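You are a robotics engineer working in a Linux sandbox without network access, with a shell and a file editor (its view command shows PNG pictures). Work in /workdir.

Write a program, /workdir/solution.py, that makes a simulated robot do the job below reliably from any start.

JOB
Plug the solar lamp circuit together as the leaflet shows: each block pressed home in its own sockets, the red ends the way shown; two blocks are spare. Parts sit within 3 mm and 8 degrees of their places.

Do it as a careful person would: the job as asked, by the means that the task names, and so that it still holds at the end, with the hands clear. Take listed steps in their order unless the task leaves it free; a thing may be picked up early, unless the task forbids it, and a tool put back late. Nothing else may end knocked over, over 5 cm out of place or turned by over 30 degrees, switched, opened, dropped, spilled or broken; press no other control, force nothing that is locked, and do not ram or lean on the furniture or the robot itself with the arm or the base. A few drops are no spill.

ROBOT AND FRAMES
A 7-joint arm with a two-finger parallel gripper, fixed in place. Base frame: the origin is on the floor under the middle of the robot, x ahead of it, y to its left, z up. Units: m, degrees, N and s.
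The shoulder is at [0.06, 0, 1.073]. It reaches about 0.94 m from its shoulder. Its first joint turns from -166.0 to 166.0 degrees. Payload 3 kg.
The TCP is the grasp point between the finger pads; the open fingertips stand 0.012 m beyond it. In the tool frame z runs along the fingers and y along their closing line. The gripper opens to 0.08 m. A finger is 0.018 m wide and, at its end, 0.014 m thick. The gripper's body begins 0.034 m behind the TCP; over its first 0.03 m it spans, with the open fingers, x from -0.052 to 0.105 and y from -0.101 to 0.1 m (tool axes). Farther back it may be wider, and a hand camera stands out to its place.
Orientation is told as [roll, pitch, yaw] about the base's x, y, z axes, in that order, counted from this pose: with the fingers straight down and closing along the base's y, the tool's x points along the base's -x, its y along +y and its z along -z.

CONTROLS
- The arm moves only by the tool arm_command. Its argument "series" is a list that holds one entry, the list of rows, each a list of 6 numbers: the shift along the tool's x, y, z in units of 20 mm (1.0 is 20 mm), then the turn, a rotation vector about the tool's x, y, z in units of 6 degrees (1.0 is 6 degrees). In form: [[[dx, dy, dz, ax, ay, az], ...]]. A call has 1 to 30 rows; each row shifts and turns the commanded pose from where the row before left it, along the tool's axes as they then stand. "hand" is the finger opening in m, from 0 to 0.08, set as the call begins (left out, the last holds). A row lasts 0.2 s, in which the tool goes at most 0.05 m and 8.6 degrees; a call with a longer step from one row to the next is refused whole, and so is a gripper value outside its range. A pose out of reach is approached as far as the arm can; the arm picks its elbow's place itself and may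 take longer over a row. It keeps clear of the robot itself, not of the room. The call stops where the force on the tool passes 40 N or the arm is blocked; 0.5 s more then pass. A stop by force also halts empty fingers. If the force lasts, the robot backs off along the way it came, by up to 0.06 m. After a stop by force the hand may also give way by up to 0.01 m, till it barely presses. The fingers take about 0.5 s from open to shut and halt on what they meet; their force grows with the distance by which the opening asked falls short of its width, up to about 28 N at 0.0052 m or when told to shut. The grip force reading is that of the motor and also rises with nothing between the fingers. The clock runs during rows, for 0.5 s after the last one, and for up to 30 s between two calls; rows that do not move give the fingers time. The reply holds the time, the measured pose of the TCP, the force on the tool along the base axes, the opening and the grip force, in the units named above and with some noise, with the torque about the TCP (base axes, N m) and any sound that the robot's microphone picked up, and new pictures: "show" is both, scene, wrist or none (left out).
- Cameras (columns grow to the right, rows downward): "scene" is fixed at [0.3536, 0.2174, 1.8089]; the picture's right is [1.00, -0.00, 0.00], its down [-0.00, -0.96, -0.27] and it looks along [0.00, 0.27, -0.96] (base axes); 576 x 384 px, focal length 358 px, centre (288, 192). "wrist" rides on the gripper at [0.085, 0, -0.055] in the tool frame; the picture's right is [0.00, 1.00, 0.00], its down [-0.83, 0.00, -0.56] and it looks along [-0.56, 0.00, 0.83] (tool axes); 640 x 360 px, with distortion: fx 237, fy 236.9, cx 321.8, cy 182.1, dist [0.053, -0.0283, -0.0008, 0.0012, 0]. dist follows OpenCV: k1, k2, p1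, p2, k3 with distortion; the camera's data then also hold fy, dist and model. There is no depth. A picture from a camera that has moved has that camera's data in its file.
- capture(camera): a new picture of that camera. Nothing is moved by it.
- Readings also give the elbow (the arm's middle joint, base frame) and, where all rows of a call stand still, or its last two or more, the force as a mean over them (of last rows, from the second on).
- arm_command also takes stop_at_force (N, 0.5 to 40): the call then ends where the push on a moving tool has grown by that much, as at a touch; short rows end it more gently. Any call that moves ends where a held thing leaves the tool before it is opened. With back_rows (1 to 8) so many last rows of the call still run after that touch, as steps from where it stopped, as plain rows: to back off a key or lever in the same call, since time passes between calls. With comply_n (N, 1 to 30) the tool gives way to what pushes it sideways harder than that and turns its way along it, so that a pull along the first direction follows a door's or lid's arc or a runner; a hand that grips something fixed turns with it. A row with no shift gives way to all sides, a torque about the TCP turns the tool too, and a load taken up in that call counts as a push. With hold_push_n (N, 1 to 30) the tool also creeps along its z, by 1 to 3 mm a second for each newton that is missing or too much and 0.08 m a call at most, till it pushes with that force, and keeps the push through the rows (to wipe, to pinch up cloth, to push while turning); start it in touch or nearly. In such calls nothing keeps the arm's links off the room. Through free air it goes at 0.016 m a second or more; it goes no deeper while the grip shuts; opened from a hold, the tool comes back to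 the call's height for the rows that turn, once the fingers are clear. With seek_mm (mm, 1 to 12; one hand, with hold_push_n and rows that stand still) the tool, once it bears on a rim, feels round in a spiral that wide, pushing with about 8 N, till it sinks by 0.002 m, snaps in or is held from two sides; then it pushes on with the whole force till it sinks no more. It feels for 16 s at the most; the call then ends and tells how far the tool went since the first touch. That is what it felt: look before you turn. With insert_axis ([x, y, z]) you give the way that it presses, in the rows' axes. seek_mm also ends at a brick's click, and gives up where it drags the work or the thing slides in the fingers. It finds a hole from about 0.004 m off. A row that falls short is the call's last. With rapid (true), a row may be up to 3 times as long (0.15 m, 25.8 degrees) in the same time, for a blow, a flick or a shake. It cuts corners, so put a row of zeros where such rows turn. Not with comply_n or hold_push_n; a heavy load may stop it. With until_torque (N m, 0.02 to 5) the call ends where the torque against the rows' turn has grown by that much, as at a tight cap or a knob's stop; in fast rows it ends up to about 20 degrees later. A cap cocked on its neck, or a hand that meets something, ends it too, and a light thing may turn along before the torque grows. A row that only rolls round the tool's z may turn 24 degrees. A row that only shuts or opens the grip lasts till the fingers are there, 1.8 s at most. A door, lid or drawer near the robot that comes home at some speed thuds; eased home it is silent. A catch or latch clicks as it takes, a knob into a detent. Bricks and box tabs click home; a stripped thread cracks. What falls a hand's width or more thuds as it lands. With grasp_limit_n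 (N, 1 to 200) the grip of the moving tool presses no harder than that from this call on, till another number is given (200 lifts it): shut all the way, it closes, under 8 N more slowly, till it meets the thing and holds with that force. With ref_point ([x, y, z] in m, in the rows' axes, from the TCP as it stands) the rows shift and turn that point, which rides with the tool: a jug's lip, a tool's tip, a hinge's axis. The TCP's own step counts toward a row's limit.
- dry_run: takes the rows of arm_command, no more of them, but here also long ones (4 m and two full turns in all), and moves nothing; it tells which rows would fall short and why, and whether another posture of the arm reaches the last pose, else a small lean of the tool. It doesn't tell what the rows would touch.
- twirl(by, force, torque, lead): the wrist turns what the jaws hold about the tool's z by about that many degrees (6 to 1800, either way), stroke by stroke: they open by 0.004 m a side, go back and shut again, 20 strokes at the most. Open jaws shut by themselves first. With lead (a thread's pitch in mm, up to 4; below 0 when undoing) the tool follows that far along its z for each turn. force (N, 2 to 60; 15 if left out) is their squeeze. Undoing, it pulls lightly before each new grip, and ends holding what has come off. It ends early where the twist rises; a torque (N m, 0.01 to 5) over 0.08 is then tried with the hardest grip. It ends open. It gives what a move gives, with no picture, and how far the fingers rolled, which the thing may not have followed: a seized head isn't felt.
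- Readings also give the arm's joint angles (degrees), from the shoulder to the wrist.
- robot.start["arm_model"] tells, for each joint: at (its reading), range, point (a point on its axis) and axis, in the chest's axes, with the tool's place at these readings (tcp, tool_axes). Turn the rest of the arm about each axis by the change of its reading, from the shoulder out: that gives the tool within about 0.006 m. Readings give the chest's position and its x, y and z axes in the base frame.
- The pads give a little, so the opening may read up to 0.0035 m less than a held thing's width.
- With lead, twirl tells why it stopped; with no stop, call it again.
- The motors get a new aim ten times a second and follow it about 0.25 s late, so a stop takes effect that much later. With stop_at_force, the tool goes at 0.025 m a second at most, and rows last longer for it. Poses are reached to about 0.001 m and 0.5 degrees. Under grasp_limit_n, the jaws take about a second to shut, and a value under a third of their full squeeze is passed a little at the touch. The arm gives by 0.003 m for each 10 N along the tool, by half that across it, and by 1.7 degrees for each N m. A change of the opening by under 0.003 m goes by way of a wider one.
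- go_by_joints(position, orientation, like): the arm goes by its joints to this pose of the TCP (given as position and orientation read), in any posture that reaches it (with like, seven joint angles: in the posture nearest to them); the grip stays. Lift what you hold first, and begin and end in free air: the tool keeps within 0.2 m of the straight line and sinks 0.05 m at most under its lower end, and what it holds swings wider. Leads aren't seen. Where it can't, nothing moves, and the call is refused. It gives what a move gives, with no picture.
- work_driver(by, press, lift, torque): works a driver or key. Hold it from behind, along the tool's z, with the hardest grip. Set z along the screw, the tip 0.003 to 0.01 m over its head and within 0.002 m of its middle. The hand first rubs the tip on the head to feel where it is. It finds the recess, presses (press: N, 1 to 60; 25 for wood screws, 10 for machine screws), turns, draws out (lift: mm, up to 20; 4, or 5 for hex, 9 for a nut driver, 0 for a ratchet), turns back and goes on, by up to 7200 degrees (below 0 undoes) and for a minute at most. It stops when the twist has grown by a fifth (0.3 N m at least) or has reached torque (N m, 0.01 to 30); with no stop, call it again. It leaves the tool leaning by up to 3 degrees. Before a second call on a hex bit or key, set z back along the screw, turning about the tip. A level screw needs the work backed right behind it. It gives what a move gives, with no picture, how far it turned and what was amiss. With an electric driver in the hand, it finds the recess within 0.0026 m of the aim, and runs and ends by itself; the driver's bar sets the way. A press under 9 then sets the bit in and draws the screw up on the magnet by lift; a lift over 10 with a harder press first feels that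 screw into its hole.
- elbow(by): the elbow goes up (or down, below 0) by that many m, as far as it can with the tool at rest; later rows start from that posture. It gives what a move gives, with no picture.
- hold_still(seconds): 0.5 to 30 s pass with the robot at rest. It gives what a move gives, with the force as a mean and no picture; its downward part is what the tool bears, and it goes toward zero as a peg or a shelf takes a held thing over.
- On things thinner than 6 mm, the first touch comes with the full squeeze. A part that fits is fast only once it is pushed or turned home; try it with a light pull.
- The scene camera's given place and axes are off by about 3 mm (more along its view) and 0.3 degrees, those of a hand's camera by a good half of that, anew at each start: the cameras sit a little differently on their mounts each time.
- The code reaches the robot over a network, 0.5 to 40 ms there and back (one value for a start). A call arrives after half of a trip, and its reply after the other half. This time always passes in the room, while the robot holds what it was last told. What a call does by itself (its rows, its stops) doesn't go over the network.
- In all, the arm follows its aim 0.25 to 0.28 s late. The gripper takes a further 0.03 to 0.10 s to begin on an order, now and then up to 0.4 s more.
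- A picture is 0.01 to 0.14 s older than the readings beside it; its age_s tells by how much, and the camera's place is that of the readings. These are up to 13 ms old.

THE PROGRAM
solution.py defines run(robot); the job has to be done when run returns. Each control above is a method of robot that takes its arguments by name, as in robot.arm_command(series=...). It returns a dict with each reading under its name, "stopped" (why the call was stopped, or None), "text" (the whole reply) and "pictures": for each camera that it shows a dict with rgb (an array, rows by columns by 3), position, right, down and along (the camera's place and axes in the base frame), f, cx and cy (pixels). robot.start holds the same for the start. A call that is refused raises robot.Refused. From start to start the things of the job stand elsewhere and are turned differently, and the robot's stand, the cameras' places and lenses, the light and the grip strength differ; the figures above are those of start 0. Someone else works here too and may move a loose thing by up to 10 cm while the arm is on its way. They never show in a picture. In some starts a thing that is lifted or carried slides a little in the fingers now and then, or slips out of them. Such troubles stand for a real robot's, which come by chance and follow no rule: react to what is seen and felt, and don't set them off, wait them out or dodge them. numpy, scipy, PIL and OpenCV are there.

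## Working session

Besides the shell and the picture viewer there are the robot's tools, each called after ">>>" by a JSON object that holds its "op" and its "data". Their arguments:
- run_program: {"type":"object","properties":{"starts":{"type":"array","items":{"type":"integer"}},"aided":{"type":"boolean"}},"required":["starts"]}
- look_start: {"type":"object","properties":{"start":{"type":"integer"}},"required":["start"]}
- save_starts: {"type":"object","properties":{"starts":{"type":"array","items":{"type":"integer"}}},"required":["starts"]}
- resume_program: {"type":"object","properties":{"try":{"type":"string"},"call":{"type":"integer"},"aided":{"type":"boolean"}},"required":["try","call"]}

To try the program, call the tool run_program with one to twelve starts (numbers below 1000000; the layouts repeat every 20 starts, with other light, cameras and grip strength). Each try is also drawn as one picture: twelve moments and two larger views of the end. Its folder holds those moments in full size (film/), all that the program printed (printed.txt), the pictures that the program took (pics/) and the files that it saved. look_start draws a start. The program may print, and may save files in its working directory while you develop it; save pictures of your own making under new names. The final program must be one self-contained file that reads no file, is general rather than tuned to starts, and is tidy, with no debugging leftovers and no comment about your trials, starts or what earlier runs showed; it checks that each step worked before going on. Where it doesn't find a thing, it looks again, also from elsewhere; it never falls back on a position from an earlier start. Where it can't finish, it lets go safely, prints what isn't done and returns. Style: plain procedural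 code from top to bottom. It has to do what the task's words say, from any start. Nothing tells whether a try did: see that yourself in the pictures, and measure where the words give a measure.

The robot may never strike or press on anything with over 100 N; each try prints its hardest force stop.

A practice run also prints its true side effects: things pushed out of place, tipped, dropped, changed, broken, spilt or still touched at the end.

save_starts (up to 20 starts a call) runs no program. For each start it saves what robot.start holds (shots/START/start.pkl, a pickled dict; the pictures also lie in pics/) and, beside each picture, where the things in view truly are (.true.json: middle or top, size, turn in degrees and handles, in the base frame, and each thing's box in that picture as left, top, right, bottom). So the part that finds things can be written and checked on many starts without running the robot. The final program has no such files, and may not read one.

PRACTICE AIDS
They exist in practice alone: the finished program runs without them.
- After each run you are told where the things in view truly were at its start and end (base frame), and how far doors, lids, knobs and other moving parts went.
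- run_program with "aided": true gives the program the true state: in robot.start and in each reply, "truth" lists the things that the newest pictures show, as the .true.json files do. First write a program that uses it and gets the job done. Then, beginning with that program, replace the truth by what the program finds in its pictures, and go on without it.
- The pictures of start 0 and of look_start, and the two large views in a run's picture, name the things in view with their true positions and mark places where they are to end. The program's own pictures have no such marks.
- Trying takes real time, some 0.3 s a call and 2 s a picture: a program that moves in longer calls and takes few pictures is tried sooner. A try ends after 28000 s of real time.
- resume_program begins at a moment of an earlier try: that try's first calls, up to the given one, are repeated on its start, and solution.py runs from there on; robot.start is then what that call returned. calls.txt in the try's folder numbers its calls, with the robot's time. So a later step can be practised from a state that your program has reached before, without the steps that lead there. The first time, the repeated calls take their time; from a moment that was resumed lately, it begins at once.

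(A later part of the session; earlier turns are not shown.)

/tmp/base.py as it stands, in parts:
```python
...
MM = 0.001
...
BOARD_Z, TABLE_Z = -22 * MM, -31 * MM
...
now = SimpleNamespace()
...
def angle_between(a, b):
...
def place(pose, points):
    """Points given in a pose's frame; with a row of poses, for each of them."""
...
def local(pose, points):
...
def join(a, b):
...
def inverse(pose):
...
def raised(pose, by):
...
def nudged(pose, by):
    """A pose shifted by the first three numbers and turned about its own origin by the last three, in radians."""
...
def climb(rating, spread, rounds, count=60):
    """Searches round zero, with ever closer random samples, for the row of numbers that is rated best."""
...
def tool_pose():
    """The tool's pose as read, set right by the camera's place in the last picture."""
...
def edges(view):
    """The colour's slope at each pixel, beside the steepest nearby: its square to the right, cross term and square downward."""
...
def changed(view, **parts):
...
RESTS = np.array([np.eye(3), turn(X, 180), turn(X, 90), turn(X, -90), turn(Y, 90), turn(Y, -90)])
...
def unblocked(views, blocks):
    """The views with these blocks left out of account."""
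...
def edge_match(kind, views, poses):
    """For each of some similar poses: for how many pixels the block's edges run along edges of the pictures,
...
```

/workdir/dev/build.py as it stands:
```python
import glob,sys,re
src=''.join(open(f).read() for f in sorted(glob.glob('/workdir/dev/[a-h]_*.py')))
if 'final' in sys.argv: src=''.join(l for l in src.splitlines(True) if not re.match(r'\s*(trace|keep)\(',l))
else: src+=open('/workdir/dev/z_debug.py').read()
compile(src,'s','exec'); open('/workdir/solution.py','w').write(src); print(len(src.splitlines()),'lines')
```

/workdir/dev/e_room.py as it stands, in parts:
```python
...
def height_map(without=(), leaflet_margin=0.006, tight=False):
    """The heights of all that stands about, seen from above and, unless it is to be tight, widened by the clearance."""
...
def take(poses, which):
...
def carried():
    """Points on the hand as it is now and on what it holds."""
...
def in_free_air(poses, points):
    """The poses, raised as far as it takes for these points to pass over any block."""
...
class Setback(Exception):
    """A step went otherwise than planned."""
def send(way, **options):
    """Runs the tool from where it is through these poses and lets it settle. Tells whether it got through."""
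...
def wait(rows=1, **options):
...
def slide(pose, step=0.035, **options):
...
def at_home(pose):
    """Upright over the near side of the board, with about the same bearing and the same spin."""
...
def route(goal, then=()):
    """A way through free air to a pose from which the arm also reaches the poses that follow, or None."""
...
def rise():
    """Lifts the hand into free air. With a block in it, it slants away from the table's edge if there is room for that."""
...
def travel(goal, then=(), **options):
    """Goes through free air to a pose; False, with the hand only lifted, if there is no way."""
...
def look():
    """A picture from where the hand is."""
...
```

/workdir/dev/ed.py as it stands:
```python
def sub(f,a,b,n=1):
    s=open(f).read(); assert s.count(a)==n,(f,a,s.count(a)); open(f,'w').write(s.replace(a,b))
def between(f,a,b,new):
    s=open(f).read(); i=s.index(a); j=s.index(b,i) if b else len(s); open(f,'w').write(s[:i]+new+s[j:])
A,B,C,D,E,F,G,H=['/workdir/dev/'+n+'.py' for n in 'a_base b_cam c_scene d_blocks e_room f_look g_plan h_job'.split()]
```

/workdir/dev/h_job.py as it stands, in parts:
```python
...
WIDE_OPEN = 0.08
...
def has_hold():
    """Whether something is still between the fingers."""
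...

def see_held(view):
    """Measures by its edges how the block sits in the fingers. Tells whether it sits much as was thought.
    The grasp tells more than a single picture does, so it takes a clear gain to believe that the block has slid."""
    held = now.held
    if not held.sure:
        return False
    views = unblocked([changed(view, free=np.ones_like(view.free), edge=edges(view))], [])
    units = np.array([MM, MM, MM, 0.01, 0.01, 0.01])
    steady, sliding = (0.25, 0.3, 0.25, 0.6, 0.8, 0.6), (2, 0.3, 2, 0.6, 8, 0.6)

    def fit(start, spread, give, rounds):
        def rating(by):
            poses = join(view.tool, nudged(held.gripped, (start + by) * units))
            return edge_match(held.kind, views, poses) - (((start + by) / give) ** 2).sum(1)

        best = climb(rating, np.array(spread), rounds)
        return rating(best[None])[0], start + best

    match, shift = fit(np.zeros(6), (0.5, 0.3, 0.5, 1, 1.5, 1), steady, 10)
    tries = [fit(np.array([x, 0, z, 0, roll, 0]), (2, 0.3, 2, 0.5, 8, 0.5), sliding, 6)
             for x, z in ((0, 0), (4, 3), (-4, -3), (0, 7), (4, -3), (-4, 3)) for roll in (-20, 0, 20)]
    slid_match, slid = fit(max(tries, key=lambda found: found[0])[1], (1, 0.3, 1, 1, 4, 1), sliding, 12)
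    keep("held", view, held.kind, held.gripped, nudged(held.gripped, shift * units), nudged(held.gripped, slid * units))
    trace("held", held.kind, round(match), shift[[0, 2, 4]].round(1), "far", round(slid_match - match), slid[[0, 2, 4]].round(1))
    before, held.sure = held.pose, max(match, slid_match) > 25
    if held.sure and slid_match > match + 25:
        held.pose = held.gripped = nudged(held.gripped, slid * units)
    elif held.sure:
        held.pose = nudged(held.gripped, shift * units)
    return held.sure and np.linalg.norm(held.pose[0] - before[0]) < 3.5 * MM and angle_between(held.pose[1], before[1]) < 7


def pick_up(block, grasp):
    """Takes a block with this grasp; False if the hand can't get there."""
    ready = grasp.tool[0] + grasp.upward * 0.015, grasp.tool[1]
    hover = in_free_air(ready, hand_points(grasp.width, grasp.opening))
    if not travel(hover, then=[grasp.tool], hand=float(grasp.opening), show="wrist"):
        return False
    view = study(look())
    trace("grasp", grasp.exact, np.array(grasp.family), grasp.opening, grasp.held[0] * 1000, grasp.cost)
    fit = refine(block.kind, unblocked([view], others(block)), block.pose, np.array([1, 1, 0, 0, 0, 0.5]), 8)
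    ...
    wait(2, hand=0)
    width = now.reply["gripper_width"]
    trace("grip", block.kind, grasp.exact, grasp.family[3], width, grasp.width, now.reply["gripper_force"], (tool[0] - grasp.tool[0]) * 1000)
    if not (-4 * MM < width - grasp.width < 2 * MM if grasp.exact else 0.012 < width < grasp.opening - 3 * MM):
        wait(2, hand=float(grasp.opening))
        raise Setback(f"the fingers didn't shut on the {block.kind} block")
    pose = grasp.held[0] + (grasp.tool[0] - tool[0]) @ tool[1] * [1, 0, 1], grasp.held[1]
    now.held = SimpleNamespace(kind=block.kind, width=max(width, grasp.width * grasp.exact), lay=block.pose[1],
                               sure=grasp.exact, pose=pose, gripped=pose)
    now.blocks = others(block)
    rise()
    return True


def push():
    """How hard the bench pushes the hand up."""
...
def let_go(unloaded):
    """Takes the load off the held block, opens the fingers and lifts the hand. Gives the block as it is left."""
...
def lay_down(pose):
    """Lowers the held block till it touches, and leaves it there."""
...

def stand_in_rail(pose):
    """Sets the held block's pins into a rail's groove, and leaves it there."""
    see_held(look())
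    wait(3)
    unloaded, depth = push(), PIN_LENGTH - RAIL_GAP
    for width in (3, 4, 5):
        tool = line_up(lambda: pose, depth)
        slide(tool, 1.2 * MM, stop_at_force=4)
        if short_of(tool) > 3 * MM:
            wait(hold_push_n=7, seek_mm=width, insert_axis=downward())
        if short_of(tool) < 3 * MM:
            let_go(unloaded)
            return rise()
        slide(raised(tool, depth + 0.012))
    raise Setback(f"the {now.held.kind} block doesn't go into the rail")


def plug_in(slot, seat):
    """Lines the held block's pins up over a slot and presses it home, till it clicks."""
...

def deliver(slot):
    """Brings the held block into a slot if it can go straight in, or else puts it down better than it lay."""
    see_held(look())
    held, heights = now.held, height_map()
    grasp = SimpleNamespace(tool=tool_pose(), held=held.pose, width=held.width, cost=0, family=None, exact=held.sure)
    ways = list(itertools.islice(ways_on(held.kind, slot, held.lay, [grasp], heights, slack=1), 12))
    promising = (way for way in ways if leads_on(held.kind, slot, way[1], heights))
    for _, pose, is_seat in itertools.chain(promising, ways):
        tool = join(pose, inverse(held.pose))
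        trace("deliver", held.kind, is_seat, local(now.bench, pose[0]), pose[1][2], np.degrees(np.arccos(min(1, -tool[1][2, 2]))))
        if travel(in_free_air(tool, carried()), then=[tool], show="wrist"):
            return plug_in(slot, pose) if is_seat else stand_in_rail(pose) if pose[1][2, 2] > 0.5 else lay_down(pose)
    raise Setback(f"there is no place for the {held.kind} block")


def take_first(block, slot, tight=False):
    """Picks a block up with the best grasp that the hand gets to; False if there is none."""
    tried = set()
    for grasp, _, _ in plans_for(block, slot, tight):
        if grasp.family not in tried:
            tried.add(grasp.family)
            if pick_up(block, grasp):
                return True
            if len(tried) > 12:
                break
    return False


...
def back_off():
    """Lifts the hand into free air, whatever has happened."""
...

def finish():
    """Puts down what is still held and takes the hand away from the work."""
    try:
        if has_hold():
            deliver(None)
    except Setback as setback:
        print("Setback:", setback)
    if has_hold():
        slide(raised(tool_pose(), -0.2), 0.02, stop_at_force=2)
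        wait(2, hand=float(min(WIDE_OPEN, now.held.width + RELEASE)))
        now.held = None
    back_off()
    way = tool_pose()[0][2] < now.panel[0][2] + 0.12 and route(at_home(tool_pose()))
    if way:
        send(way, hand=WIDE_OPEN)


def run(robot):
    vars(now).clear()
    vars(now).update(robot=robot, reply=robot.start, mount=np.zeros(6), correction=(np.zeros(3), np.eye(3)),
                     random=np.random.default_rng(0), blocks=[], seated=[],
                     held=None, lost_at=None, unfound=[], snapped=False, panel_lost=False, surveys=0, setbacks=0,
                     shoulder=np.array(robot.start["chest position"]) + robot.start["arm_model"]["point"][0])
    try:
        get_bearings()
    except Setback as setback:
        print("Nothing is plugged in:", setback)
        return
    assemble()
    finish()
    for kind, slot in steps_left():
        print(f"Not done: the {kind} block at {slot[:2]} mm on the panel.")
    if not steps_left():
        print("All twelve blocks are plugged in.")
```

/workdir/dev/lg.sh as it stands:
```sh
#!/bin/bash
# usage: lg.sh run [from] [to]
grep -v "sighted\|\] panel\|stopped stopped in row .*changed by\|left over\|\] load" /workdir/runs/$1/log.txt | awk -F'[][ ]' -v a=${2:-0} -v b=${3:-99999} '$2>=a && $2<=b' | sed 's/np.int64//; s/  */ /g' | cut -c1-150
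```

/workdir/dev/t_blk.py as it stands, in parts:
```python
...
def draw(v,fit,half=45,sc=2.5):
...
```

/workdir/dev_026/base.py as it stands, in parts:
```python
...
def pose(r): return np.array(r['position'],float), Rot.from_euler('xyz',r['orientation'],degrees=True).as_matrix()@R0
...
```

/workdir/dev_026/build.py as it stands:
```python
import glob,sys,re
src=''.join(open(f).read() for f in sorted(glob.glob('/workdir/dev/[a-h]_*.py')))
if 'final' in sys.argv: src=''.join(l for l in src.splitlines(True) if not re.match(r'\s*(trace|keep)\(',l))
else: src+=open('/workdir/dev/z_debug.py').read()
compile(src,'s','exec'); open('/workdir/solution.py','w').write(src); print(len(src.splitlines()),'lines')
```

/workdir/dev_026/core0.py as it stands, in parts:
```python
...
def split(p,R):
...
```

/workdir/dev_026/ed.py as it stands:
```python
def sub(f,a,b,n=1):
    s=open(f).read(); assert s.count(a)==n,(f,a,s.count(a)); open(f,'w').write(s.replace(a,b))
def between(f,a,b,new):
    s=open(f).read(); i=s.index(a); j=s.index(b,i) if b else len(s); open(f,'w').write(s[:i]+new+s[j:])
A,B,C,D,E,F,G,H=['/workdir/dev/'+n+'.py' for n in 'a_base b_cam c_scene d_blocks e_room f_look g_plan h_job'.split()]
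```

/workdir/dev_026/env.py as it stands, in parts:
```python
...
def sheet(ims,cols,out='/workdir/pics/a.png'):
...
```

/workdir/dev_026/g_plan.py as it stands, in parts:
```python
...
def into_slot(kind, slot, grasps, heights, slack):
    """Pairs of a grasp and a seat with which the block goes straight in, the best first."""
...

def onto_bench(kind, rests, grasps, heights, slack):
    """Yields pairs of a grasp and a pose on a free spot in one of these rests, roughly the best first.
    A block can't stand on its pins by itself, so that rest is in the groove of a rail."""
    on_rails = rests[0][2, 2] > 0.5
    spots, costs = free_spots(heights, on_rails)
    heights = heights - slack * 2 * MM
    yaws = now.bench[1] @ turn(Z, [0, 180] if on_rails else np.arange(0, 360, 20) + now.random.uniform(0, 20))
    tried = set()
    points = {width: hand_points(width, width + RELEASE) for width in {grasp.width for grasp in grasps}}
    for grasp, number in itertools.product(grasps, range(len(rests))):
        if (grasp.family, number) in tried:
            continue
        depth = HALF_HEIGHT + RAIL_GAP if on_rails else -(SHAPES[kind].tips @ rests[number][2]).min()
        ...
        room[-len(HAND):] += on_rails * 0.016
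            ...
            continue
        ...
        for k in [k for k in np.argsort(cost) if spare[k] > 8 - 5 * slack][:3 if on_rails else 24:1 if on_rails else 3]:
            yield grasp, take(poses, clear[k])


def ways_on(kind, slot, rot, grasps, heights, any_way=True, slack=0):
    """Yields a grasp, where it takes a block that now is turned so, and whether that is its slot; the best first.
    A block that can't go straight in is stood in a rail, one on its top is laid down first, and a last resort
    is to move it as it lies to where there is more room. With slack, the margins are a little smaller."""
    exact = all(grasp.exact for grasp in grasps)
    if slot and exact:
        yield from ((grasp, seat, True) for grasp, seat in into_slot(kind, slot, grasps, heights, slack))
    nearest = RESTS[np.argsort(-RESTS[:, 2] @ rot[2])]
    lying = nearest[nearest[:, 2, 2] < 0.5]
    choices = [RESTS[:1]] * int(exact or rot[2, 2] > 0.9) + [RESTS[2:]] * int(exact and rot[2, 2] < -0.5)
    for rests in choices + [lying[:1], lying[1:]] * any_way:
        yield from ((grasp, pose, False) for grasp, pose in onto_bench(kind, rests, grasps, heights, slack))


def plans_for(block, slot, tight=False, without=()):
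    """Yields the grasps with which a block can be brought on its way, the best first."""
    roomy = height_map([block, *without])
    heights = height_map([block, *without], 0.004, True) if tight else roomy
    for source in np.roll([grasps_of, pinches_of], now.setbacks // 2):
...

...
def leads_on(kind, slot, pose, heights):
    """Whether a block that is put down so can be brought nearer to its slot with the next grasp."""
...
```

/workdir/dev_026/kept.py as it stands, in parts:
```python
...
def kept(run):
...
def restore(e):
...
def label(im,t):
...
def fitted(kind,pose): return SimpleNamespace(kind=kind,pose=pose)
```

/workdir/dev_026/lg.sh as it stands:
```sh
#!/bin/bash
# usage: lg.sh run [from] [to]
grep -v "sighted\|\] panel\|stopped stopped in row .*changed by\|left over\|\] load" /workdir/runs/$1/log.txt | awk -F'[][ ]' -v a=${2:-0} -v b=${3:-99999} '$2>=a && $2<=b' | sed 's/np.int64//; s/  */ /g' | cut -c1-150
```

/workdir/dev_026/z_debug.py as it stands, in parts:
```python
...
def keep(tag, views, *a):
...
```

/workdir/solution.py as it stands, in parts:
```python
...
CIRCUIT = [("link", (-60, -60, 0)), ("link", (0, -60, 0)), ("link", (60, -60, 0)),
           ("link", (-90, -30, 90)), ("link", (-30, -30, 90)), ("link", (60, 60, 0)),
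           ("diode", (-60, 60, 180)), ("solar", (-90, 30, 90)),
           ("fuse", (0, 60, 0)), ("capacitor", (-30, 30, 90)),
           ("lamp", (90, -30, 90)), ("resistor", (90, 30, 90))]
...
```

```bash
cd /workdir; python3 - <<'E'
exec(open('/workdir/dev/kept.py').read())
K=kept('029_start73'); ims=[]
for e in K:
    if e[0]=='hover' and e[1]==493:
        (v,),(kind,p0,p1)=restore(e); ims.append(label(draw(v,fitted(kind,p1),70,3),('hover',e[1])))
    if e[0]=='held' and e[1]==499:
        (v,),(kind,before,pose,far)=restore(e)
        ims.append(label(draw(v,fitted(kind,join(v.tool,pose)),70,3),e[1]))
        ims.append(label(draw(v,fitted(kind,join(v.tool,far)),70,3),'far')); print(before)
sheet(ims,3)
E
grep -h "\] held" runs/02[5-79]*/log.txt | awk '$5<35 || $0~/far [3-9][0-9] |far 2[6-9]|far 1[0-9][0-9]/' | sed 's/  */ /g' | cut -c1-90 | head -70
```

```text
(array([0.00017495, 0.        , 0.00417501]), array([[-0.99989884, -0.        , -0.01422345],
       [ 0.        ,  1.        , -0.        ],
       [ 0.01422345,  0.        , -0.99989884]]))
[136 283s] held link 61 [-0.2 -0.7 -1.3] far 29 [ 0.5 -1.4 -3.5]
[129 284s] held link 28 [-0.1 -0.2 0. ] far 73 [ 0.4 2. -1.8]
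[193 394s] held link 52 [ 0.2 -0.3 1. ] far 58 [ 3.2 -3. 28. ]
[269 548s] held link 54 [-0.6 -0.9 0. ] far 39 [ 0.3 -2.1 -1.9]
[135 281s] held link 135 [-0.1 -0.4 -1.5] far 39 [ 1.6 -1.6 -4.1]
[415 864s] held fuse 110 [-0.4 0.2 0.3] far 27 [-1.3 0. -6.2]
[255 504s] held link 44 [-0.6 -0.9 -0.3] far 39 [ 0.3 -1.9 -2.3]
[282 556s] held link 109 [0.7 0.1 0.5] far 30 [ 2.1 -0.7 2.3]
[387 765s] held solar 60 [-0.2 -0.5 0.8] far 30 [-0.7 0.9 6.8]
[466 921s] held capacitor 81 [-0.6 -0.8 0.5] far 27 [-3.5 1.4 9.4]
[162 344s] held link 124 [ 0. -0.7 -0.3] far 28 [ 1.4 -1.6 -3.6]
[47 111s] held link 96 [-0.1 -0.8 1. ] far 38 [ 1.7 -2.1 -1.1]
[210 440s] held link 124 [-0. -0.7 0.8] far 37 [ 2. -2.4 0.3]
[234 491s] held link 122 [ 0. -0.6 0.3] far 30 [ 1.5 -2.3 -2.3]
[265 548s] held link 129 [ 0.2 -0.6 -0.7] far 37 [ 2. -2.2 -0.6]
[289 596s] held link 19 [-0.9 -1.3 0.6] far 64 [-0. -2.4 -1.3]
[529 1093s] held capacitor 80 [-0.7 -0.8 1.5] far 29 [-0.5 -1. 3.6]
[532 1098s] held capacitor 88 [ 0.1 -0.1 -0.3] far 32 [ -0.3 -0.4 -14.3]
[108 234s] held link 18 [-0.3 -0.5 -0.7] far 78 [ 0.7 3.6 -2.5]
[171 350s] held link 148 [ 0.3 -0.4 -1.5] far 28 [ 1.3 -1. -3.9]
[280 575s] held link 80 [-0.6 -1. -0.3] far 41 [ 0.5 -2. -1.6]
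[339 686s] held solar 77 [-0.3 -0.5 0.7] far 27 [-0.2 -0.5 9.9]
[356 719s] held solar 63 [0.2 0.4 0.1] far 26 [ 0.6 0. -8. ]
[103 226s] held link 51 [-0.8 -1.3 0.1] far 46 [-0.3 -1.8 0. ]
[105 231s] held link 37 [ 0.1 0. -0.8] far 54 [0.5 3.7 2.1]
[137 293s] held link 51 [-0.6 -0.9 -0.3] far 34 [-0.7 -1.4 -3. ]
[273 577s] held diode 38 [-0.3 -0.1 -0. ] far 43 [-1.3 -0.2 7.7]
[277 560s] held link 10 [-0.9 -1.1 0.7] far 69 [ 0.8 -3. -1.9]
[131 275s] held link 114 [-0.2 -0.9 0.5] far 38 [ 1.6 -2. -3. ]
[190 393s] held link 45 [ 0.3 -0.2 1. ] far 29 [ 2.7 -1.7 2.1]
[196 405s] held link 30 [ 0.1 0.3 -0.5] far 65 [-0.7 3.9 -1.2]
[407 812s] held resistor 100 [-0.4 -0.2 -2.7] far 27 [-1.5 0.4 -4.3]
[247 514s] held link 21 [ 0.1 -0.1 -0.2] far 92 [-0.7 -2.4 -2. ]
[308 634s] held solar 29 [ 0.3 0.3 -0.5] far 56 [ 3.9 -0.4 -8.9]
[219 443s] held link 27 [-0.7 -1.1 0.1] far 45 [-0.6 -1.7 -2.2]
[250 501s] held diode -17 [-0.1 0.1 -0. ] far 84 [-0.8 5. 0. ]
[426 869s] held lamp 55 [-0.3 -0.1 -0.9] far 31 [-0.7 -0.6 2.8]
[253 523s] held link 18 [-1. -1.4 0.2] far 60 [-0.8 -1.8 -0.8]
[368 751s] held solar 83 [-0.4 -0.8 2.3] far 31 [-0.2 -1. 3.7]
[224 460s] held link 59 [ 0.1 -0.6 -0.4] far 27 [ 1.7 -1.9 3.5]
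[249 504s] held link 121 [ 0. -0.7 0. ] far 35 [ 2.7 -2.6 0.7]
[278 557s] held link 110 [ 0.3 -0.4 0.4] far 42 [ 3.2 -2.5 0.7]
[309 631s] held link -27 [ 0. 0.1 -0.3] far 105 [ 1.5 10.3 -2.4]
[312 636s] held link 30 [-0.2 -0.2 -0.3] far 41 [-0.3 3. 0.5]
[402 826s] held link 25 [ 0.3 0.4 -0.4] far 50 [1.7 1. 0. ]
[417 862s] held link 39 [ 0.5 0.9 -1.4] far 39 [1.3 1.9 4.9]
[231 475s] held link 73 [-0.6 -0. 0.4] far 32 [-3.1 1.9 11.6]
[286 587s] held link 39 [-0.8 -1. 1. ] far 57 [ 0.7 -2.8 -1.9]
[423 873s] held solar 25 [ 0.5 0.7 -1.3] far 61 [-0.9 2.9 2.6]
[452 929s] held fuse -16 [ 0.1 0.7 -0.4] far 90 [-1.4 7. 0.9]
[533 1088s] held capacitor 58 [-0.4 -0.9 1.2] far 27 [ 0.2 -1.7 0.6]
[131 287s] held link 46 [-0.2 -0.3 0. ] far 47 [ 0.6 -2.1 -5.8]
[190 409s] held link 102 [-0. -0.9 -0.5] far 31 [ 1.5 -1.8 0.5]
[249 521s] held solar 78 [-0.4 -0.5 1.2] far 27 [-1.2 1.1 6.9]
[253 530s] held solar 83 [ 0.1 -0.1 0.3] far 28 [ 0.9 -1.6 -4.6]
[45 113s] held link 9 [-0.2 -0.1 0. ] far 104 [1. 5.4 0.4]
[76 173s] held link 59 [-0.1 -0.2 -1.2] far 26 [ 2.2 -2.1 2.6]
[200 400s] held link 114 [ 0. 0. -2.6] far 29 [-0.2 -0.1 -5.4]
[308 607s] held solar 76 [-0.2 0.4 0.6] far 26 [-0.5 0.3 5.8]
[384 783s] held lamp 44 [-0.6 -1.4 1.1] far 55 [ 0.5 -2.5 1.7]
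[242 510s] held link 84 [-0.4 -0.8 0.6] far 26 [ 1.6 -1.5 7.1]
[76 175s] held link 16 [0.1 0.3 0.1] far 101 [ 1.2 3.4 -3.8]
[101 223s] held link 15 [ 0. 0.2 -0.2] far 69 [1.8 2.3 1. ]
[131 284s] held link 110 [ 0.7 0.7 -1.8] far 45 [ 1.7 -0. -6.6]
[244 518s] held diode 21 [ 0.2 0.6 -0.2] far 69 [-0.3 3. 0.3]
[397 814s] held fuse 75 [-0.3 0.2 -0.2] far 31 [-5.3 3.7 8.8]
[425 866s] held fuse 67 [-0.6 -0. 0.3] far 32 [-5.4 2.4 -8. ]
[429 873s] held fuse 13 [ 0.2 -0.2 0.2] far 50 [ 5.3 -3.5 8.4]
[104 229s] held link 63 [-0.6 -1. 0.4] far 33 [ 1.1 -2.3 0.2]
[195 412s] held link 76 [0.4 0.3 0.1] far 41 [-2.6 2.7 6.3]
```

View /workdir/pics/a.png

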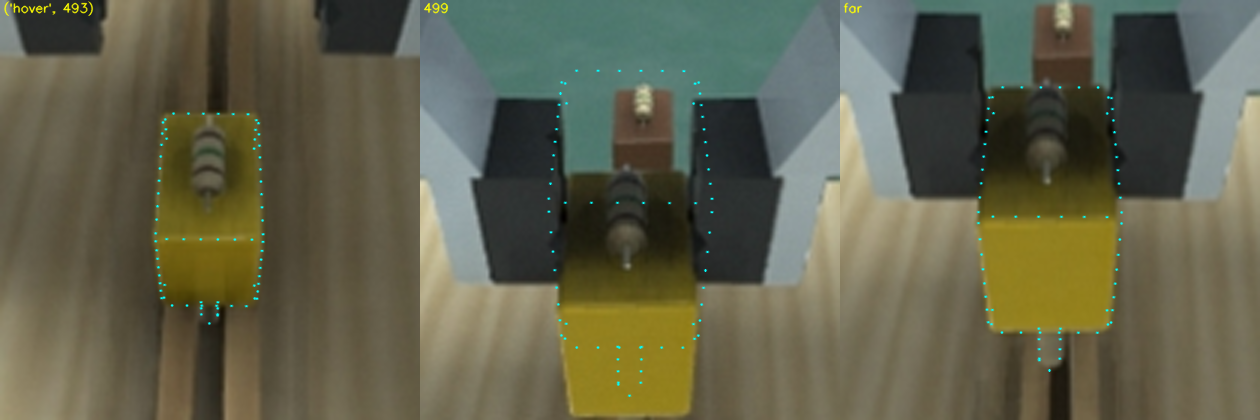

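```bash
cd /workdir; cp dev/h_job.py /tmp/h_old.py; python3 - <<'E'
exec(open('/workdir/dev/ed.py').read())
between(H,'def see_held(view):','def pick_up(','''def see_held(view):
    """Measures by its edges how the block sits in the fingers. Tells whether it sits much as was thought.
    The grasp tells more than a single picture does, so it takes a clear gain to believe that the block has slid."""
    held = now.held
    if not held.sure:
        return False
    views = unblocked([changed(view, free=np.ones_like(view.free), edge=edges(view))], [])
    units = np.array([MM, MM, MM, 0.01, 0.01, 0.01])
    steady, sliding = (0.25, 0.3, 0.25, 0.6, 0.8, 0.6), (2, 0.3, 2, 0.6, 8, 0.6)

    def match(by):
        return edge_match(held.kind, views, join(view.tool, nudged(held.gripped, by * units)))

    def fit(start, spread, give, rounds):
        def rating(by):
            unlikely = (by / give) ** 2
            return match(by) - np.where(np.less(give, 1), unlikely, 20 * np.log1p(unlikely / 20)).sum(1)

        best = start + climb(lambda by: rating(start + by), np.array(spread), rounds)
        return rating(best[None])[0], best

    kept_rating, kept = fit(np.zeros(6), (0.5, 0.3, 0.5, 1, 1.5, 1), steady, 10)
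    tries = [fit(np.array([x, 0, z, 0, roll, 0]), (2, 0.3, 2, 0.5, 8, 0.5), sliding, 6)
             for x, z in ((0, 0), (4, 3), (-4, -3), (0, 7), (4, -3), (-4, 3), (0, 13)) for roll in (-20, 0, 20)]
    slid_rating, slid = fit(max(tries, key=lambda found: found[0])[1], (1, 0.3, 1, 1, 4, 1), sliding, 12)
    keep("held", view, held.kind, held.gripped, nudged(held.gripped, kept * units), nudged(held.gripped, slid * units))
    trace("held", held.kind, round(kept_rating), kept[[0, 2, 4]].round(1), "far", round(slid_rating - kept_rating), slid[[0, 2, 4]].round(1))
    has_slid = slid_rating > kept_rating + 25
    shift, before = slid if has_slid else kept, held.pose
    held.sure = match(shift[None])[0] > 25
    if held.sure:
        held.pose = nudged(held.gripped, shift * units)
        held.gripped = held.pose if has_slid else held.gripped
    return held.sure and np.linalg.norm(held.pose[0] - before[0]) < 3.5 * MM and angle_between(held.pose[1], before[1]) < 7


''')
E
cat > dev/t_h7.py <<'E'
exec(open('/workdir/dev/kept.py').read())
import glob
NEW=see_held; s=open('/tmp/h_old.py').read(); exec(s[s.index('def see_held'):s.index('def pick_up')]); OLD=see_held
trace=keep=lambda *a:None
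def job(run):
    out=[]; K=kept(run); cnt=0
    for e in K:
        if e[0]!='held': continue
        r=[]
        for f in (OLD,NEW):
            (v,),a=restore(e); g=now.held.gripped; ok=f(v); r.append((now.held.sure,now.held.pose,ok))
        cnt+=1
        d=np.linalg.norm(r[0][1][0]-r[1][1][0])*1000; an=angle_between(r[0][1][1],r[1][1][1])
        if r[0][0]!=r[1][0] or d>1.2 or an>2.5:
            rel=lambda p:(((p[0]-g[0])*1000).round(1)[[0,2]].tolist(),round(float(angle_between(p[1],g[1])),1))
            out.append((f"{run} {e[1]} {now.held.kind} old {r[0][0]} {rel(r[0][1])} new {r[1][0]} {rel(r[1][1])}",[label(draw(v,fitted(now.held.kind,join(v.tool,x[1])),70,1.7),(run[-2:],e[1],n)) for x,n in zip(r,('old','new'))]))
    return cnt,out
import multiprocessing as mp
R=mp.Pool(2).map(job,[r.split('/')[-2] for r in sorted(glob.glob('/workdir/runs/02[679]*/kept.pkl'))],1)
print(sum(r[0] for r in R)); ims=[]
for r in R:
    for t,i in r[1]: print(t); ims+=i
sheet(ims[:48],8)
E
python3 dev/build.py; time python3 dev/t_h7.py
```

```text
1836 lines
1011
027_start64 229 link old True ([0.2, -0.4], 0.1) new True ([2.5, -3.0], 3.0)
029_start63 430 capacitor old True ([-0.2, -0.0], 1.3) new True ([-1.8, 0.1], 5.1)
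029_start73 499 resistor old False ([0.0, 0.0], 0.0) new True ([-0.7, 14.6], 1.1)
real	4m28.006s
user	8m29.586s
sys	0m15.669s
```

View /workdir/pics/a.png

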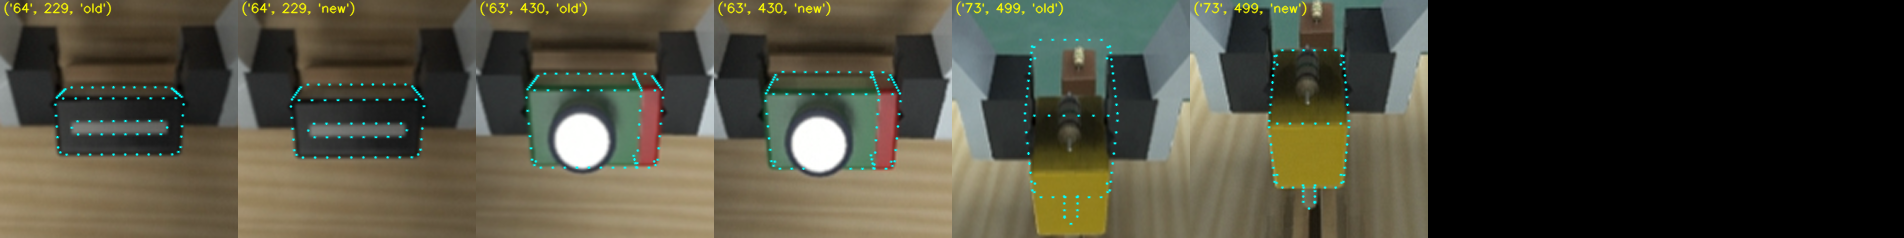

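```bash
cd /workdir; python3 - <<'E'
exec(open('/workdir/dev/ed.py').read())
sub(G,'''def onto_bench(kind, rests, grasps, heights, slack):
    """Yields pairs of a grasp and a pose on a free spot in one of these rests, roughly the best first.
    A block can't stand on its pins by itself, so that rest is in the groove of a rail."""
    on_rails = rests[0][2, 2] > 0.5
''','''def onto_bench(kind, rests, grasps, heights, slack, on_rails=False):
    """Yields a grasp, a pose in one of these rests on a free spot, and what kind of spot that is; roughly the best first."""
''')
sub(G,"            yield grasp, take(poses, clear[k])\n","            yield grasp, take(poses, clear[k]), \"rail\" if on_rails else \"level\"\n")
between(G,'def ways_on(','def plans_for(','''def ways_on(kind, slot, rot, grasps, heights, any_way=True, slack=0):
    """Yields a grasp, the pose to which it takes a block that now is turned so, and what kind of spot that is; the best first.
    A block that can't go straight in is stood in a rail's groove, one on its top is laid down first, and a last resort
    is to move it as it lies to where there is more room. With slack, the margins are a little smaller."""
    exact = all(grasp.exact for grasp in grasps)
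    if slot and exact:
        yield from ((grasp, seat, "slot") for grasp, seat in into_slot(kind, slot, grasps, heights, slack))
    if exact or rot[2, 2] > 0.9:
        yield from onto_bench(kind, RESTS[:1], grasps, heights, slack, on_rails=True)
    if exact and rot[2, 2] < -0.5:
        yield from onto_bench(kind, RESTS[2:], grasps, heights, slack)
    if any_way:
        nearest = RESTS[1:][np.argsort(-RESTS[1:, 2] @ rot[2])]
        yield from onto_bench(kind, nearest[:1], grasps, heights, slack)
        yield from onto_bench(kind, nearest[1:], grasps, heights, slack)


''')
between(H,'def deliver(','def take_first(','''def deliver(slot):
    """Brings the held block into a slot if it can go straight in, or else puts it down better than it lay.
    If that keeps failing, it is set down just as it was picked up, to be taken anew."""
    see_held(look())
    held, heights = now.held, height_map()
    held.tries += 1
    grasp = SimpleNamespace(tool=tool_pose(), held=held.pose, width=held.width, cost=0, family=None, exact=held.sure)
    ways = list(itertools.islice(ways_on(held.kind, slot, held.lay, [grasp], heights, slack=1), 12 * (held.tries <= 3)))
    promising = (way for way in ways if leads_on(held.kind, slot, way[1], heights))
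    for _, pose, spot in itertools.chain(promising, ways, onto_bench(held.kind, held.lay[None], [grasp], heights, 2)):
        tool = join(pose, inverse(held.pose))
        trace("deliver", held.kind, spot == "slot", local(now.bench, pose[0]), pose[1][2], np.degrees(np.arccos(min(1, -tool[1][2, 2]))))
        if travel(in_free_air(tool, carried()), then=[tool], show="wrist"):
            return plug_in(slot, pose) if spot == "slot" else stand_in_rail(pose) if spot == "rail" else lay_down(pose)
    if held.tries > 4:
        return set_down_here()
    raise Setback(f"there is no place for the {held.kind} block")


''')
sub(H,"sure=grasp.exact, pose=pose, gripped=pose)","sure=grasp.exact, pose=pose, gripped=pose, tries=0)")
sub(H,'''def stand_in_rail(pose):''','''def set_down_here():
    """Lowers the held block where it is till it touches, and leaves it there."""
    wait(3)
    unloaded, lowest = push(), place(tool_pose(), carried())[:, 2].min()
    slide(raised(tool_pose(), now.bench[0][2] + TABLE_Z - 0.005 - lowest), 3 * MM, stop_at_force=3)
    if has_hold():
        let_go(unloaded)
    rise()


def stand_in_rail(pose):''')
between(H,'def finish():','def run(','''def finish():
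    """Puts down what is still held and takes the hand away from the work."""
    for put_down in (lambda: deliver(None), set_down_here):
        try:
            if has_hold():
                put_down()
        except Setback as setback:
            print("Setback:", setback)
        back_off()
    way = tool_pose()[0][2] < now.panel[0][2] + 0.12 and route(at_home(tool_pose()))
    if way:
        send(way, hand=WIDE_OPEN)


''')
E
sed -n '/^def onto_bench/,/^def ways_on/p' dev/g_plan.py; python3 dev/build.py
```

```text
def onto_bench(kind, rests, grasps, heights, slack, on_rails=False):
    """Yields a grasp, a pose in one of these rests on a free spot, and what kind of spot that is; roughly the best first."""
    spots, costs = free_spots(heights, on_rails)
    heights = heights - slack * 2 * MM
    yaws = now.bench[1] @ turn(Z, [0, 180] if on_rails else np.arange(0, 360, 20) + now.random.uniform(0, 20))
    tried = set()
    points = {width: hand_points(width, width + RELEASE) for width in {grasp.width for grasp in grasps}}
    for grasp, number in itertools.product(grasps, range(len(rests))):
        if (grasp.family, number) in tried:
            continue
        depth = HALF_HEIGHT + RAIL_GAP if on_rails else -(SHAPES[kind].tips @ rests[number][2]).min()
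        room = place(join((Z * depth, rests[number]), inverse(grasp.held)), points[grasp.width])[:, 2]
        room[-len(HAND):] += on_rails * 0.016
        if room.min() < CLEARANCE + (0.5 - 2 * slack) * MM:
            continue
        tried.add((grasp.family, number))
        poses = np.repeat(spots + Z * depth, len(yaws), 0), np.tile(yaws @ rests[number], (len(spots), 1, 1))
        tools = join(poses, inverse(grasp.held))
        clear = np.flatnonzero(is_clear(heights, tools, points[grasp.width]))
        spare = ease(heights, take(tools, clear))
        spin = np.abs(lean_and_spin(take(tools, clear))[1] - lean_and_spin(grasp.tool)[1]) if len(clear) else 0
        cost = np.repeat(costs, len(yaws))[clear] + np.maximum(0, 35 - spare) / 12 + spin / 300
        for k in [k for k in np.argsort(cost) if spare[k] > 8 - 5 * slack][:3 if on_rails else 24:1 if on_rails else 3]:
            yield grasp, take(poses, clear[k]), "rail" if on_rails else "level"


def ways_on(kind, slot, rot, grasps, heights, any_way=True, slack=0):
1848 lines
```

```bash
cd /workdir; python3 - <<'E'
exec(open('/workdir/dev/ed.py').read())
between(H,'def deliver(','def take_first(','''def deliver(slot):
    """Brings the held block into a slot if it can go straight in, or else puts it down better than it lay.
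    If that keeps failing, it is set down just as it was picked up, to be taken anew."""
    see_held(look())
    held, heights = now.held, height_map()
    held.tries += 1
    grasp = SimpleNamespace(tool=tool_pose(), held=held.pose, width=held.width, cost=0, family=None, exact=held.sure)
    ways = [] if held.tries > 3 else list(itertools.islice(ways_on(held.kind, slot, held.lay, [grasp], heights, slack=1), 12))
    promising = (way for way in ways if leads_on(held.kind, slot, way[1], heights))
    as_it_lay = onto_bench(held.kind, held.lay[None], [grasp], heights, slack=1.5)
    put = {"slot": lambda seat: plug_in(slot, seat), "rail": stand_in_rail, "level": lay_down}
    for _, pose, spot in itertools.chain(promising, ways, as_it_lay):
        tool = join(pose, inverse(held.pose))
        trace("deliver", held.kind, spot == "slot", local(now.bench, pose[0]), pose[1][2], np.degrees(np.arccos(min(1, -tool[1][2, 2]))))
        if travel(in_free_air(tool, carried()), then=[tool], show="wrist"):
            return put[spot](pose)
    if held.tries < 3:
        raise Setback(f"there is no place for the {held.kind} block")
    set_down_here()


''')
E
python3 dev/build.py; cat >> solution.py <<'E'

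CIRCUIT[:] = CIRCUIT[:3]
_n = Counter(); _plug, _onto, _rail = plug_in, onto_bench, stand_in_rail
def plug_in(slot, seat):
    _n[slot] += 1
    if slot == CIRCUIT[0][1] and _n[slot] <= 3: raise Setback("test")
    if slot == CIRCUIT[2][1]:
        globals()['MOST_ROUNDS'] = 0; raise Setback("test end")
    return _plug(slot, seat)
_ways = ways_on
def ways_on(kind, slot, rot, grasps, heights, any_way=True, slack=0):
    if slack and slot == CIRCUIT[1][1] and _n['w'] < 3: _n['w'] += 1; return
    yield from _ways(kind, slot, rot, grasps, heights, any_way, slack)
def onto_bench(kind, rests, grasps, heights, slack, on_rails=False):
    if slack > 1 and len(now.seated) == 1: return
    yield from _onto(kind, rests, grasps, heights, slack, on_rails)
E
```

```text
1850 lines
```

>>> {"op": "run_program", "data": {"starts": [47]}}

```text
start 47: the program ran to its end; ended at 359 s after 192 calls; force stops 0; side effects: none; picture: runs/030_start47/film.png
truly, at the start (base frame, m): solar block middle [0.4, 0.72, 0.778], turned 145.0 degrees; diode block middle [0.301, 0.411, 0.78], turned 98.0 degrees; capacitor block middle [0.202, 0.549, 0.782], turned 96.0 degrees; fuse block middle [0.504, 0.438, 0.78], turned 116.0 degrees; resistor block middle [0.243, 0.694, 0.78], turned 92.0 degrees; lamp block middle [0.444, 0.277, 0.783], turned 74.0 degrees; link block middle [0.293, 0.478, 0.777], turned 34.0 degrees; link block middle [0.408, 0.336, 0.777], turned 10.0 degrees; link block middle [0.253, 0.816, 0.777], turned 94.0 degrees; link block middle [0.233, 0.484, 0.777], turned -91.0 degrees; link block middle [0.116, 0.625, 0.777], turned 144.0 degrees; link block middle [0.54, 0.247, 0.777], turned 145.0 degrees
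truly, at the end (base frame, m): solar block middle [0.4, 0.72, 0.778], turned 145.0 degrees; diode block middle [0.301, 0.411, 0.78], turned 98.0 degrees; capacitor block middle [0.202, 0.549, 0.782], turned 96.0 degrees; resistor block middle [0.243, 0.694, 0.78], turned 92.0 degrees; lamp block middle [0.444, 0.277, 0.783], turned 74.0 degrees; link block middle [0.349, 0.491, 0.788], turned 38.0 degrees; link block middle [0.283, 0.58, 0.785], turned 135.0 degrees; link block middle [0.253, 0.816, 0.777], turned 94.0 degrees; link block middle [0.423, 0.41, 0.779], turned 135.0 degrees; link block middle [0.116, 0.625, 0.777], turned 144.0 degrees; link block middle [0.325, 0.537, 0.785], turned -45.0 degrees; spare resistor block middle [0.554, 0.28, 0.782], turned -45.0 degrees; circuit work board middle [0.35, 0.562, 0.762], turned -45.0 degrees; socket panel middle [0.368, 0.58, 0.77], turned -45.0 degrees; circuit leaflet middle [0.527, 0.777, 0.883], turned -45.0 degrees
Setback: test
Setback: test
Setback: test
Setback: there is no place for the link block
Setback: there is no place for the link block
Setback: the link block isn't where it was
Setback: test end
Not done: the link block at (60, -60) mm on the panel.
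```

```bash
cd /workdir; python3 dev/build.py; dev/lg.sh 030_start47 40 200 | grep -v "held link\|sockets\|hover\|\] grasp"
```

```text
1850 lines
[45 107s] grip link True 0 0.013 0.014 43.4 [0.845 0.07 0.623]
[45 107s] slant 0.093
[47 110s] deliver link True [-0.06 -0.06 0.011] [0. 0. 1.] 0.325
[49 113s] SETBACK test
[51 115s] deliver link True [-0.06 -0.06 0.011] [0. 0. 1.] 0.434
[53 117s] SETBACK test
[55 120s] deliver link True [-0.06 -0.06 0.011] [0. 0. 1.] 0.365
[57 121s] SETBACK test
[59 124s] deliver link False [ 0.09 -0.03 0.025] [0. 0. 1.] 0.382
[64 133s] short link [0.3 0.6 0.3] False : the force on the tool changed b
[74 148s] inspected link 9.5 [ 0.201 -0.145 0.003] [-0. -0. 1.] -168.9
[80 163s] grip link True 0 0.013 0.014 42.9 [ 0.123 -0.426 -0.143]
[80 163s] slant 0.075
[82 166s] deliver link True [-0.06 -0.06 0.011] [0. 0. 1.] 0.695
[89 182s] short link [ 0.3 -0.1 0.3] True : the force on the tool changed b
[89 182s] short link [ 0.3 -0.1 0.3] True : the force on the tool changed b
[90 183s] snapped None
[94 189s] seated link 10.3 1950 0
[102 199s] inspected link 9.6 [ 0.019 -0.126 0.003] [ 0. -0. 1.] -145.4
[108 212s] grip link True 0 0.013 0.014 42.7 [-0.703 0.691 -0.224]
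[108 212s] slant 0.056
[110 215s] SETBACK there is no place for the link block
[112 217s] SETBACK there is no place for the link block
[125 240s] SETBACK the link block isn't where it was
[133 255s] inspected link 8.2 [ 0.357 -0.115 0.003] [0. 0. 1.] 144.5
[140 268s] grip link True 0 0.029 0.03 42.7 [ 0.538 0.407 -0.327]
[140 268s] slant 0.045
[142 271s] deliver link True [-0. -0.061 0.011] [0. 0. 1.] 0.381
[150 289s] short link [0.4 0. 0.2] True : the force on the tool changed b
[150 289s] short link [0.4 0. 0.2] True : the force on the tool changed b
[151 290s] snapped None
[155 296s] seated link 10.6 2790 0
[162 307s] inspected link 8.1 [ 0.089 -0.031 0.025] [-0. 0. 1.] 128.2
[170 324s] grip link True -25 0.029 0.03 42.5 [-0.021 0.005 -0.369]
[172 326s] deliver link True [ 0.06 -0.061 0.011] [0. 0. 1.] 25.5
[175 334s] SETBACK test end
[177 337s] deliver link False [ 0.159 -0.08 0.009] [0. 0. 1.] 24.5
[185 351s] short link [0.1 0.4 0.4] True None
[185 351s] short link [0.1 0.4 0.4] True None
[192 359s] END cpu 71 left 1
```

View /workdir/runs/030_start47/film.png

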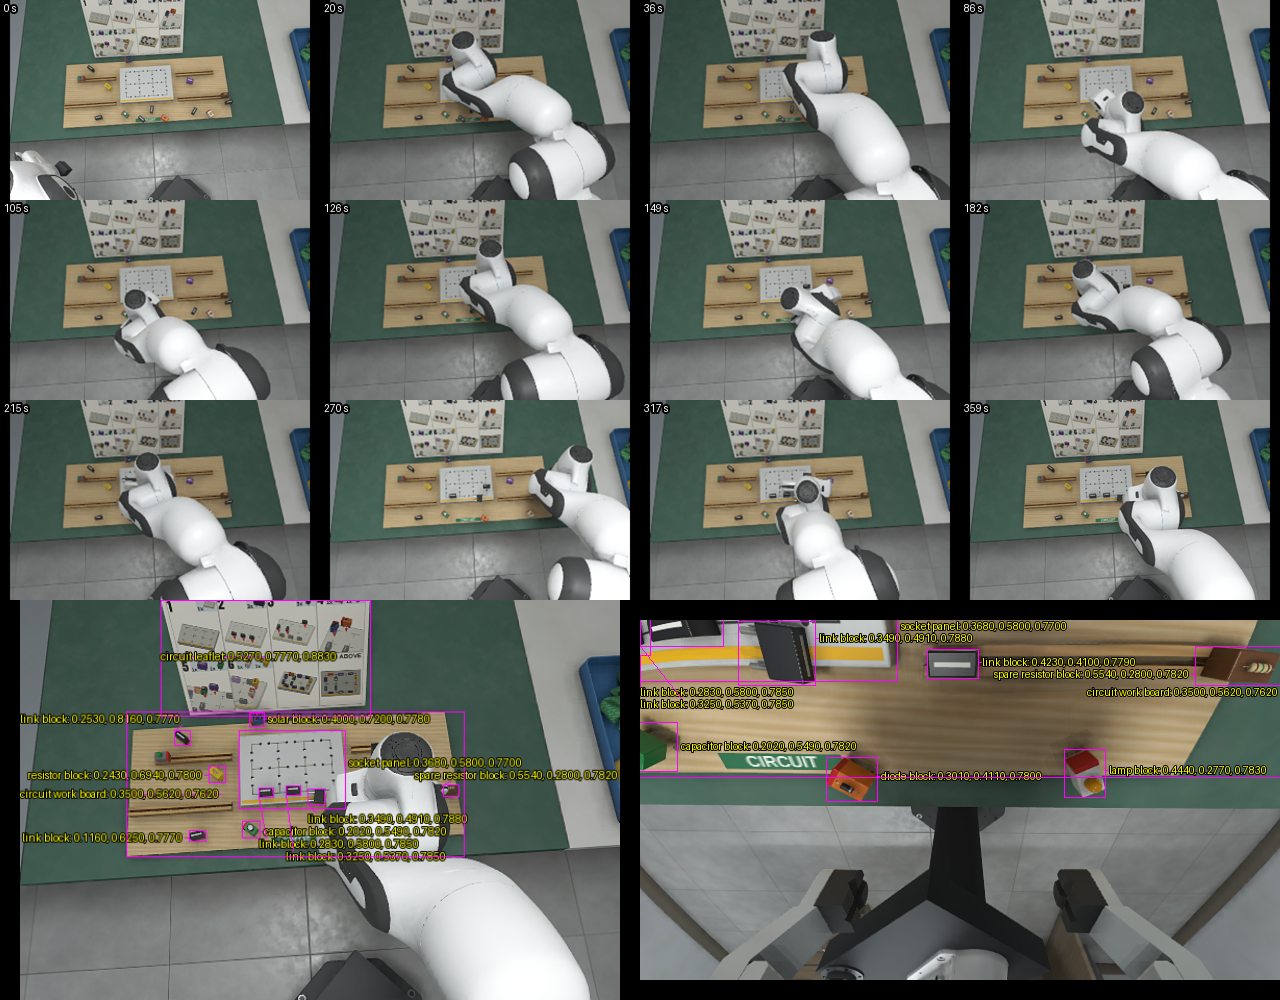

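```bash
cd /workdir; ls; ls dev; wc -l dev/[a-h]_*.py; ls runs 2>/dev/null | tail -20
```

```text
dev
dev_014
dev_025
dev_026
dev_old
pics
runs
shots
solution.py
start0
truths.txt
a_base.py
b_cam.py
base.py
build.py
c_scene.py
cam.py
cand.pkl
col.pkl
collect.py
core0.py
d_blocks.py
e_room.py
ed.py
env.py
ev.pkl
f_look.py
g_plan.py
h_job.py
kept.py
lay.py
lg.sh
mont.py
pres.pkl
rev.pkl
sm.py
sm.sh
sol_014.py
t_bad.py
t_blk.py
t_cand.py
t_col.py
t_col2.py
t_drag.py
t_ev.py
t_grasp.py
t_h3.py
t_h4.py
t_h5.py
t_h6.py
t_h7.py
t_held.py
t_held2.py
t_hv.py
t_ins.py
t_met.py
t_none.py
t_nr.py
t_panel.py
t_plan.py
t_pol.py
t_pres.py
t_rev.py
t_scene.py
t_seat.py
t_see.py
t_top.py
t_x.py
y_wedge.py
z_debug.py
  180 dev/a_base.py
  168 dev/b_cam.py
  154 dev/c_scene.py
  273 dev/d_blocks.py
  212 dev/e_room.py
  236 dev/f_look.py
  207 dev/g_plan.py
  387 dev/h_job.py
 1817 total
026_start48
026_start49
027_start42
027_start47
027_start50
027_start51
027_start53
027_start59
027_start64
027_start92
028_start92
029_start112
029_start40
029_start55
029_start57
029_start63
029_start66
029_start69
029_start73
030_start47
```

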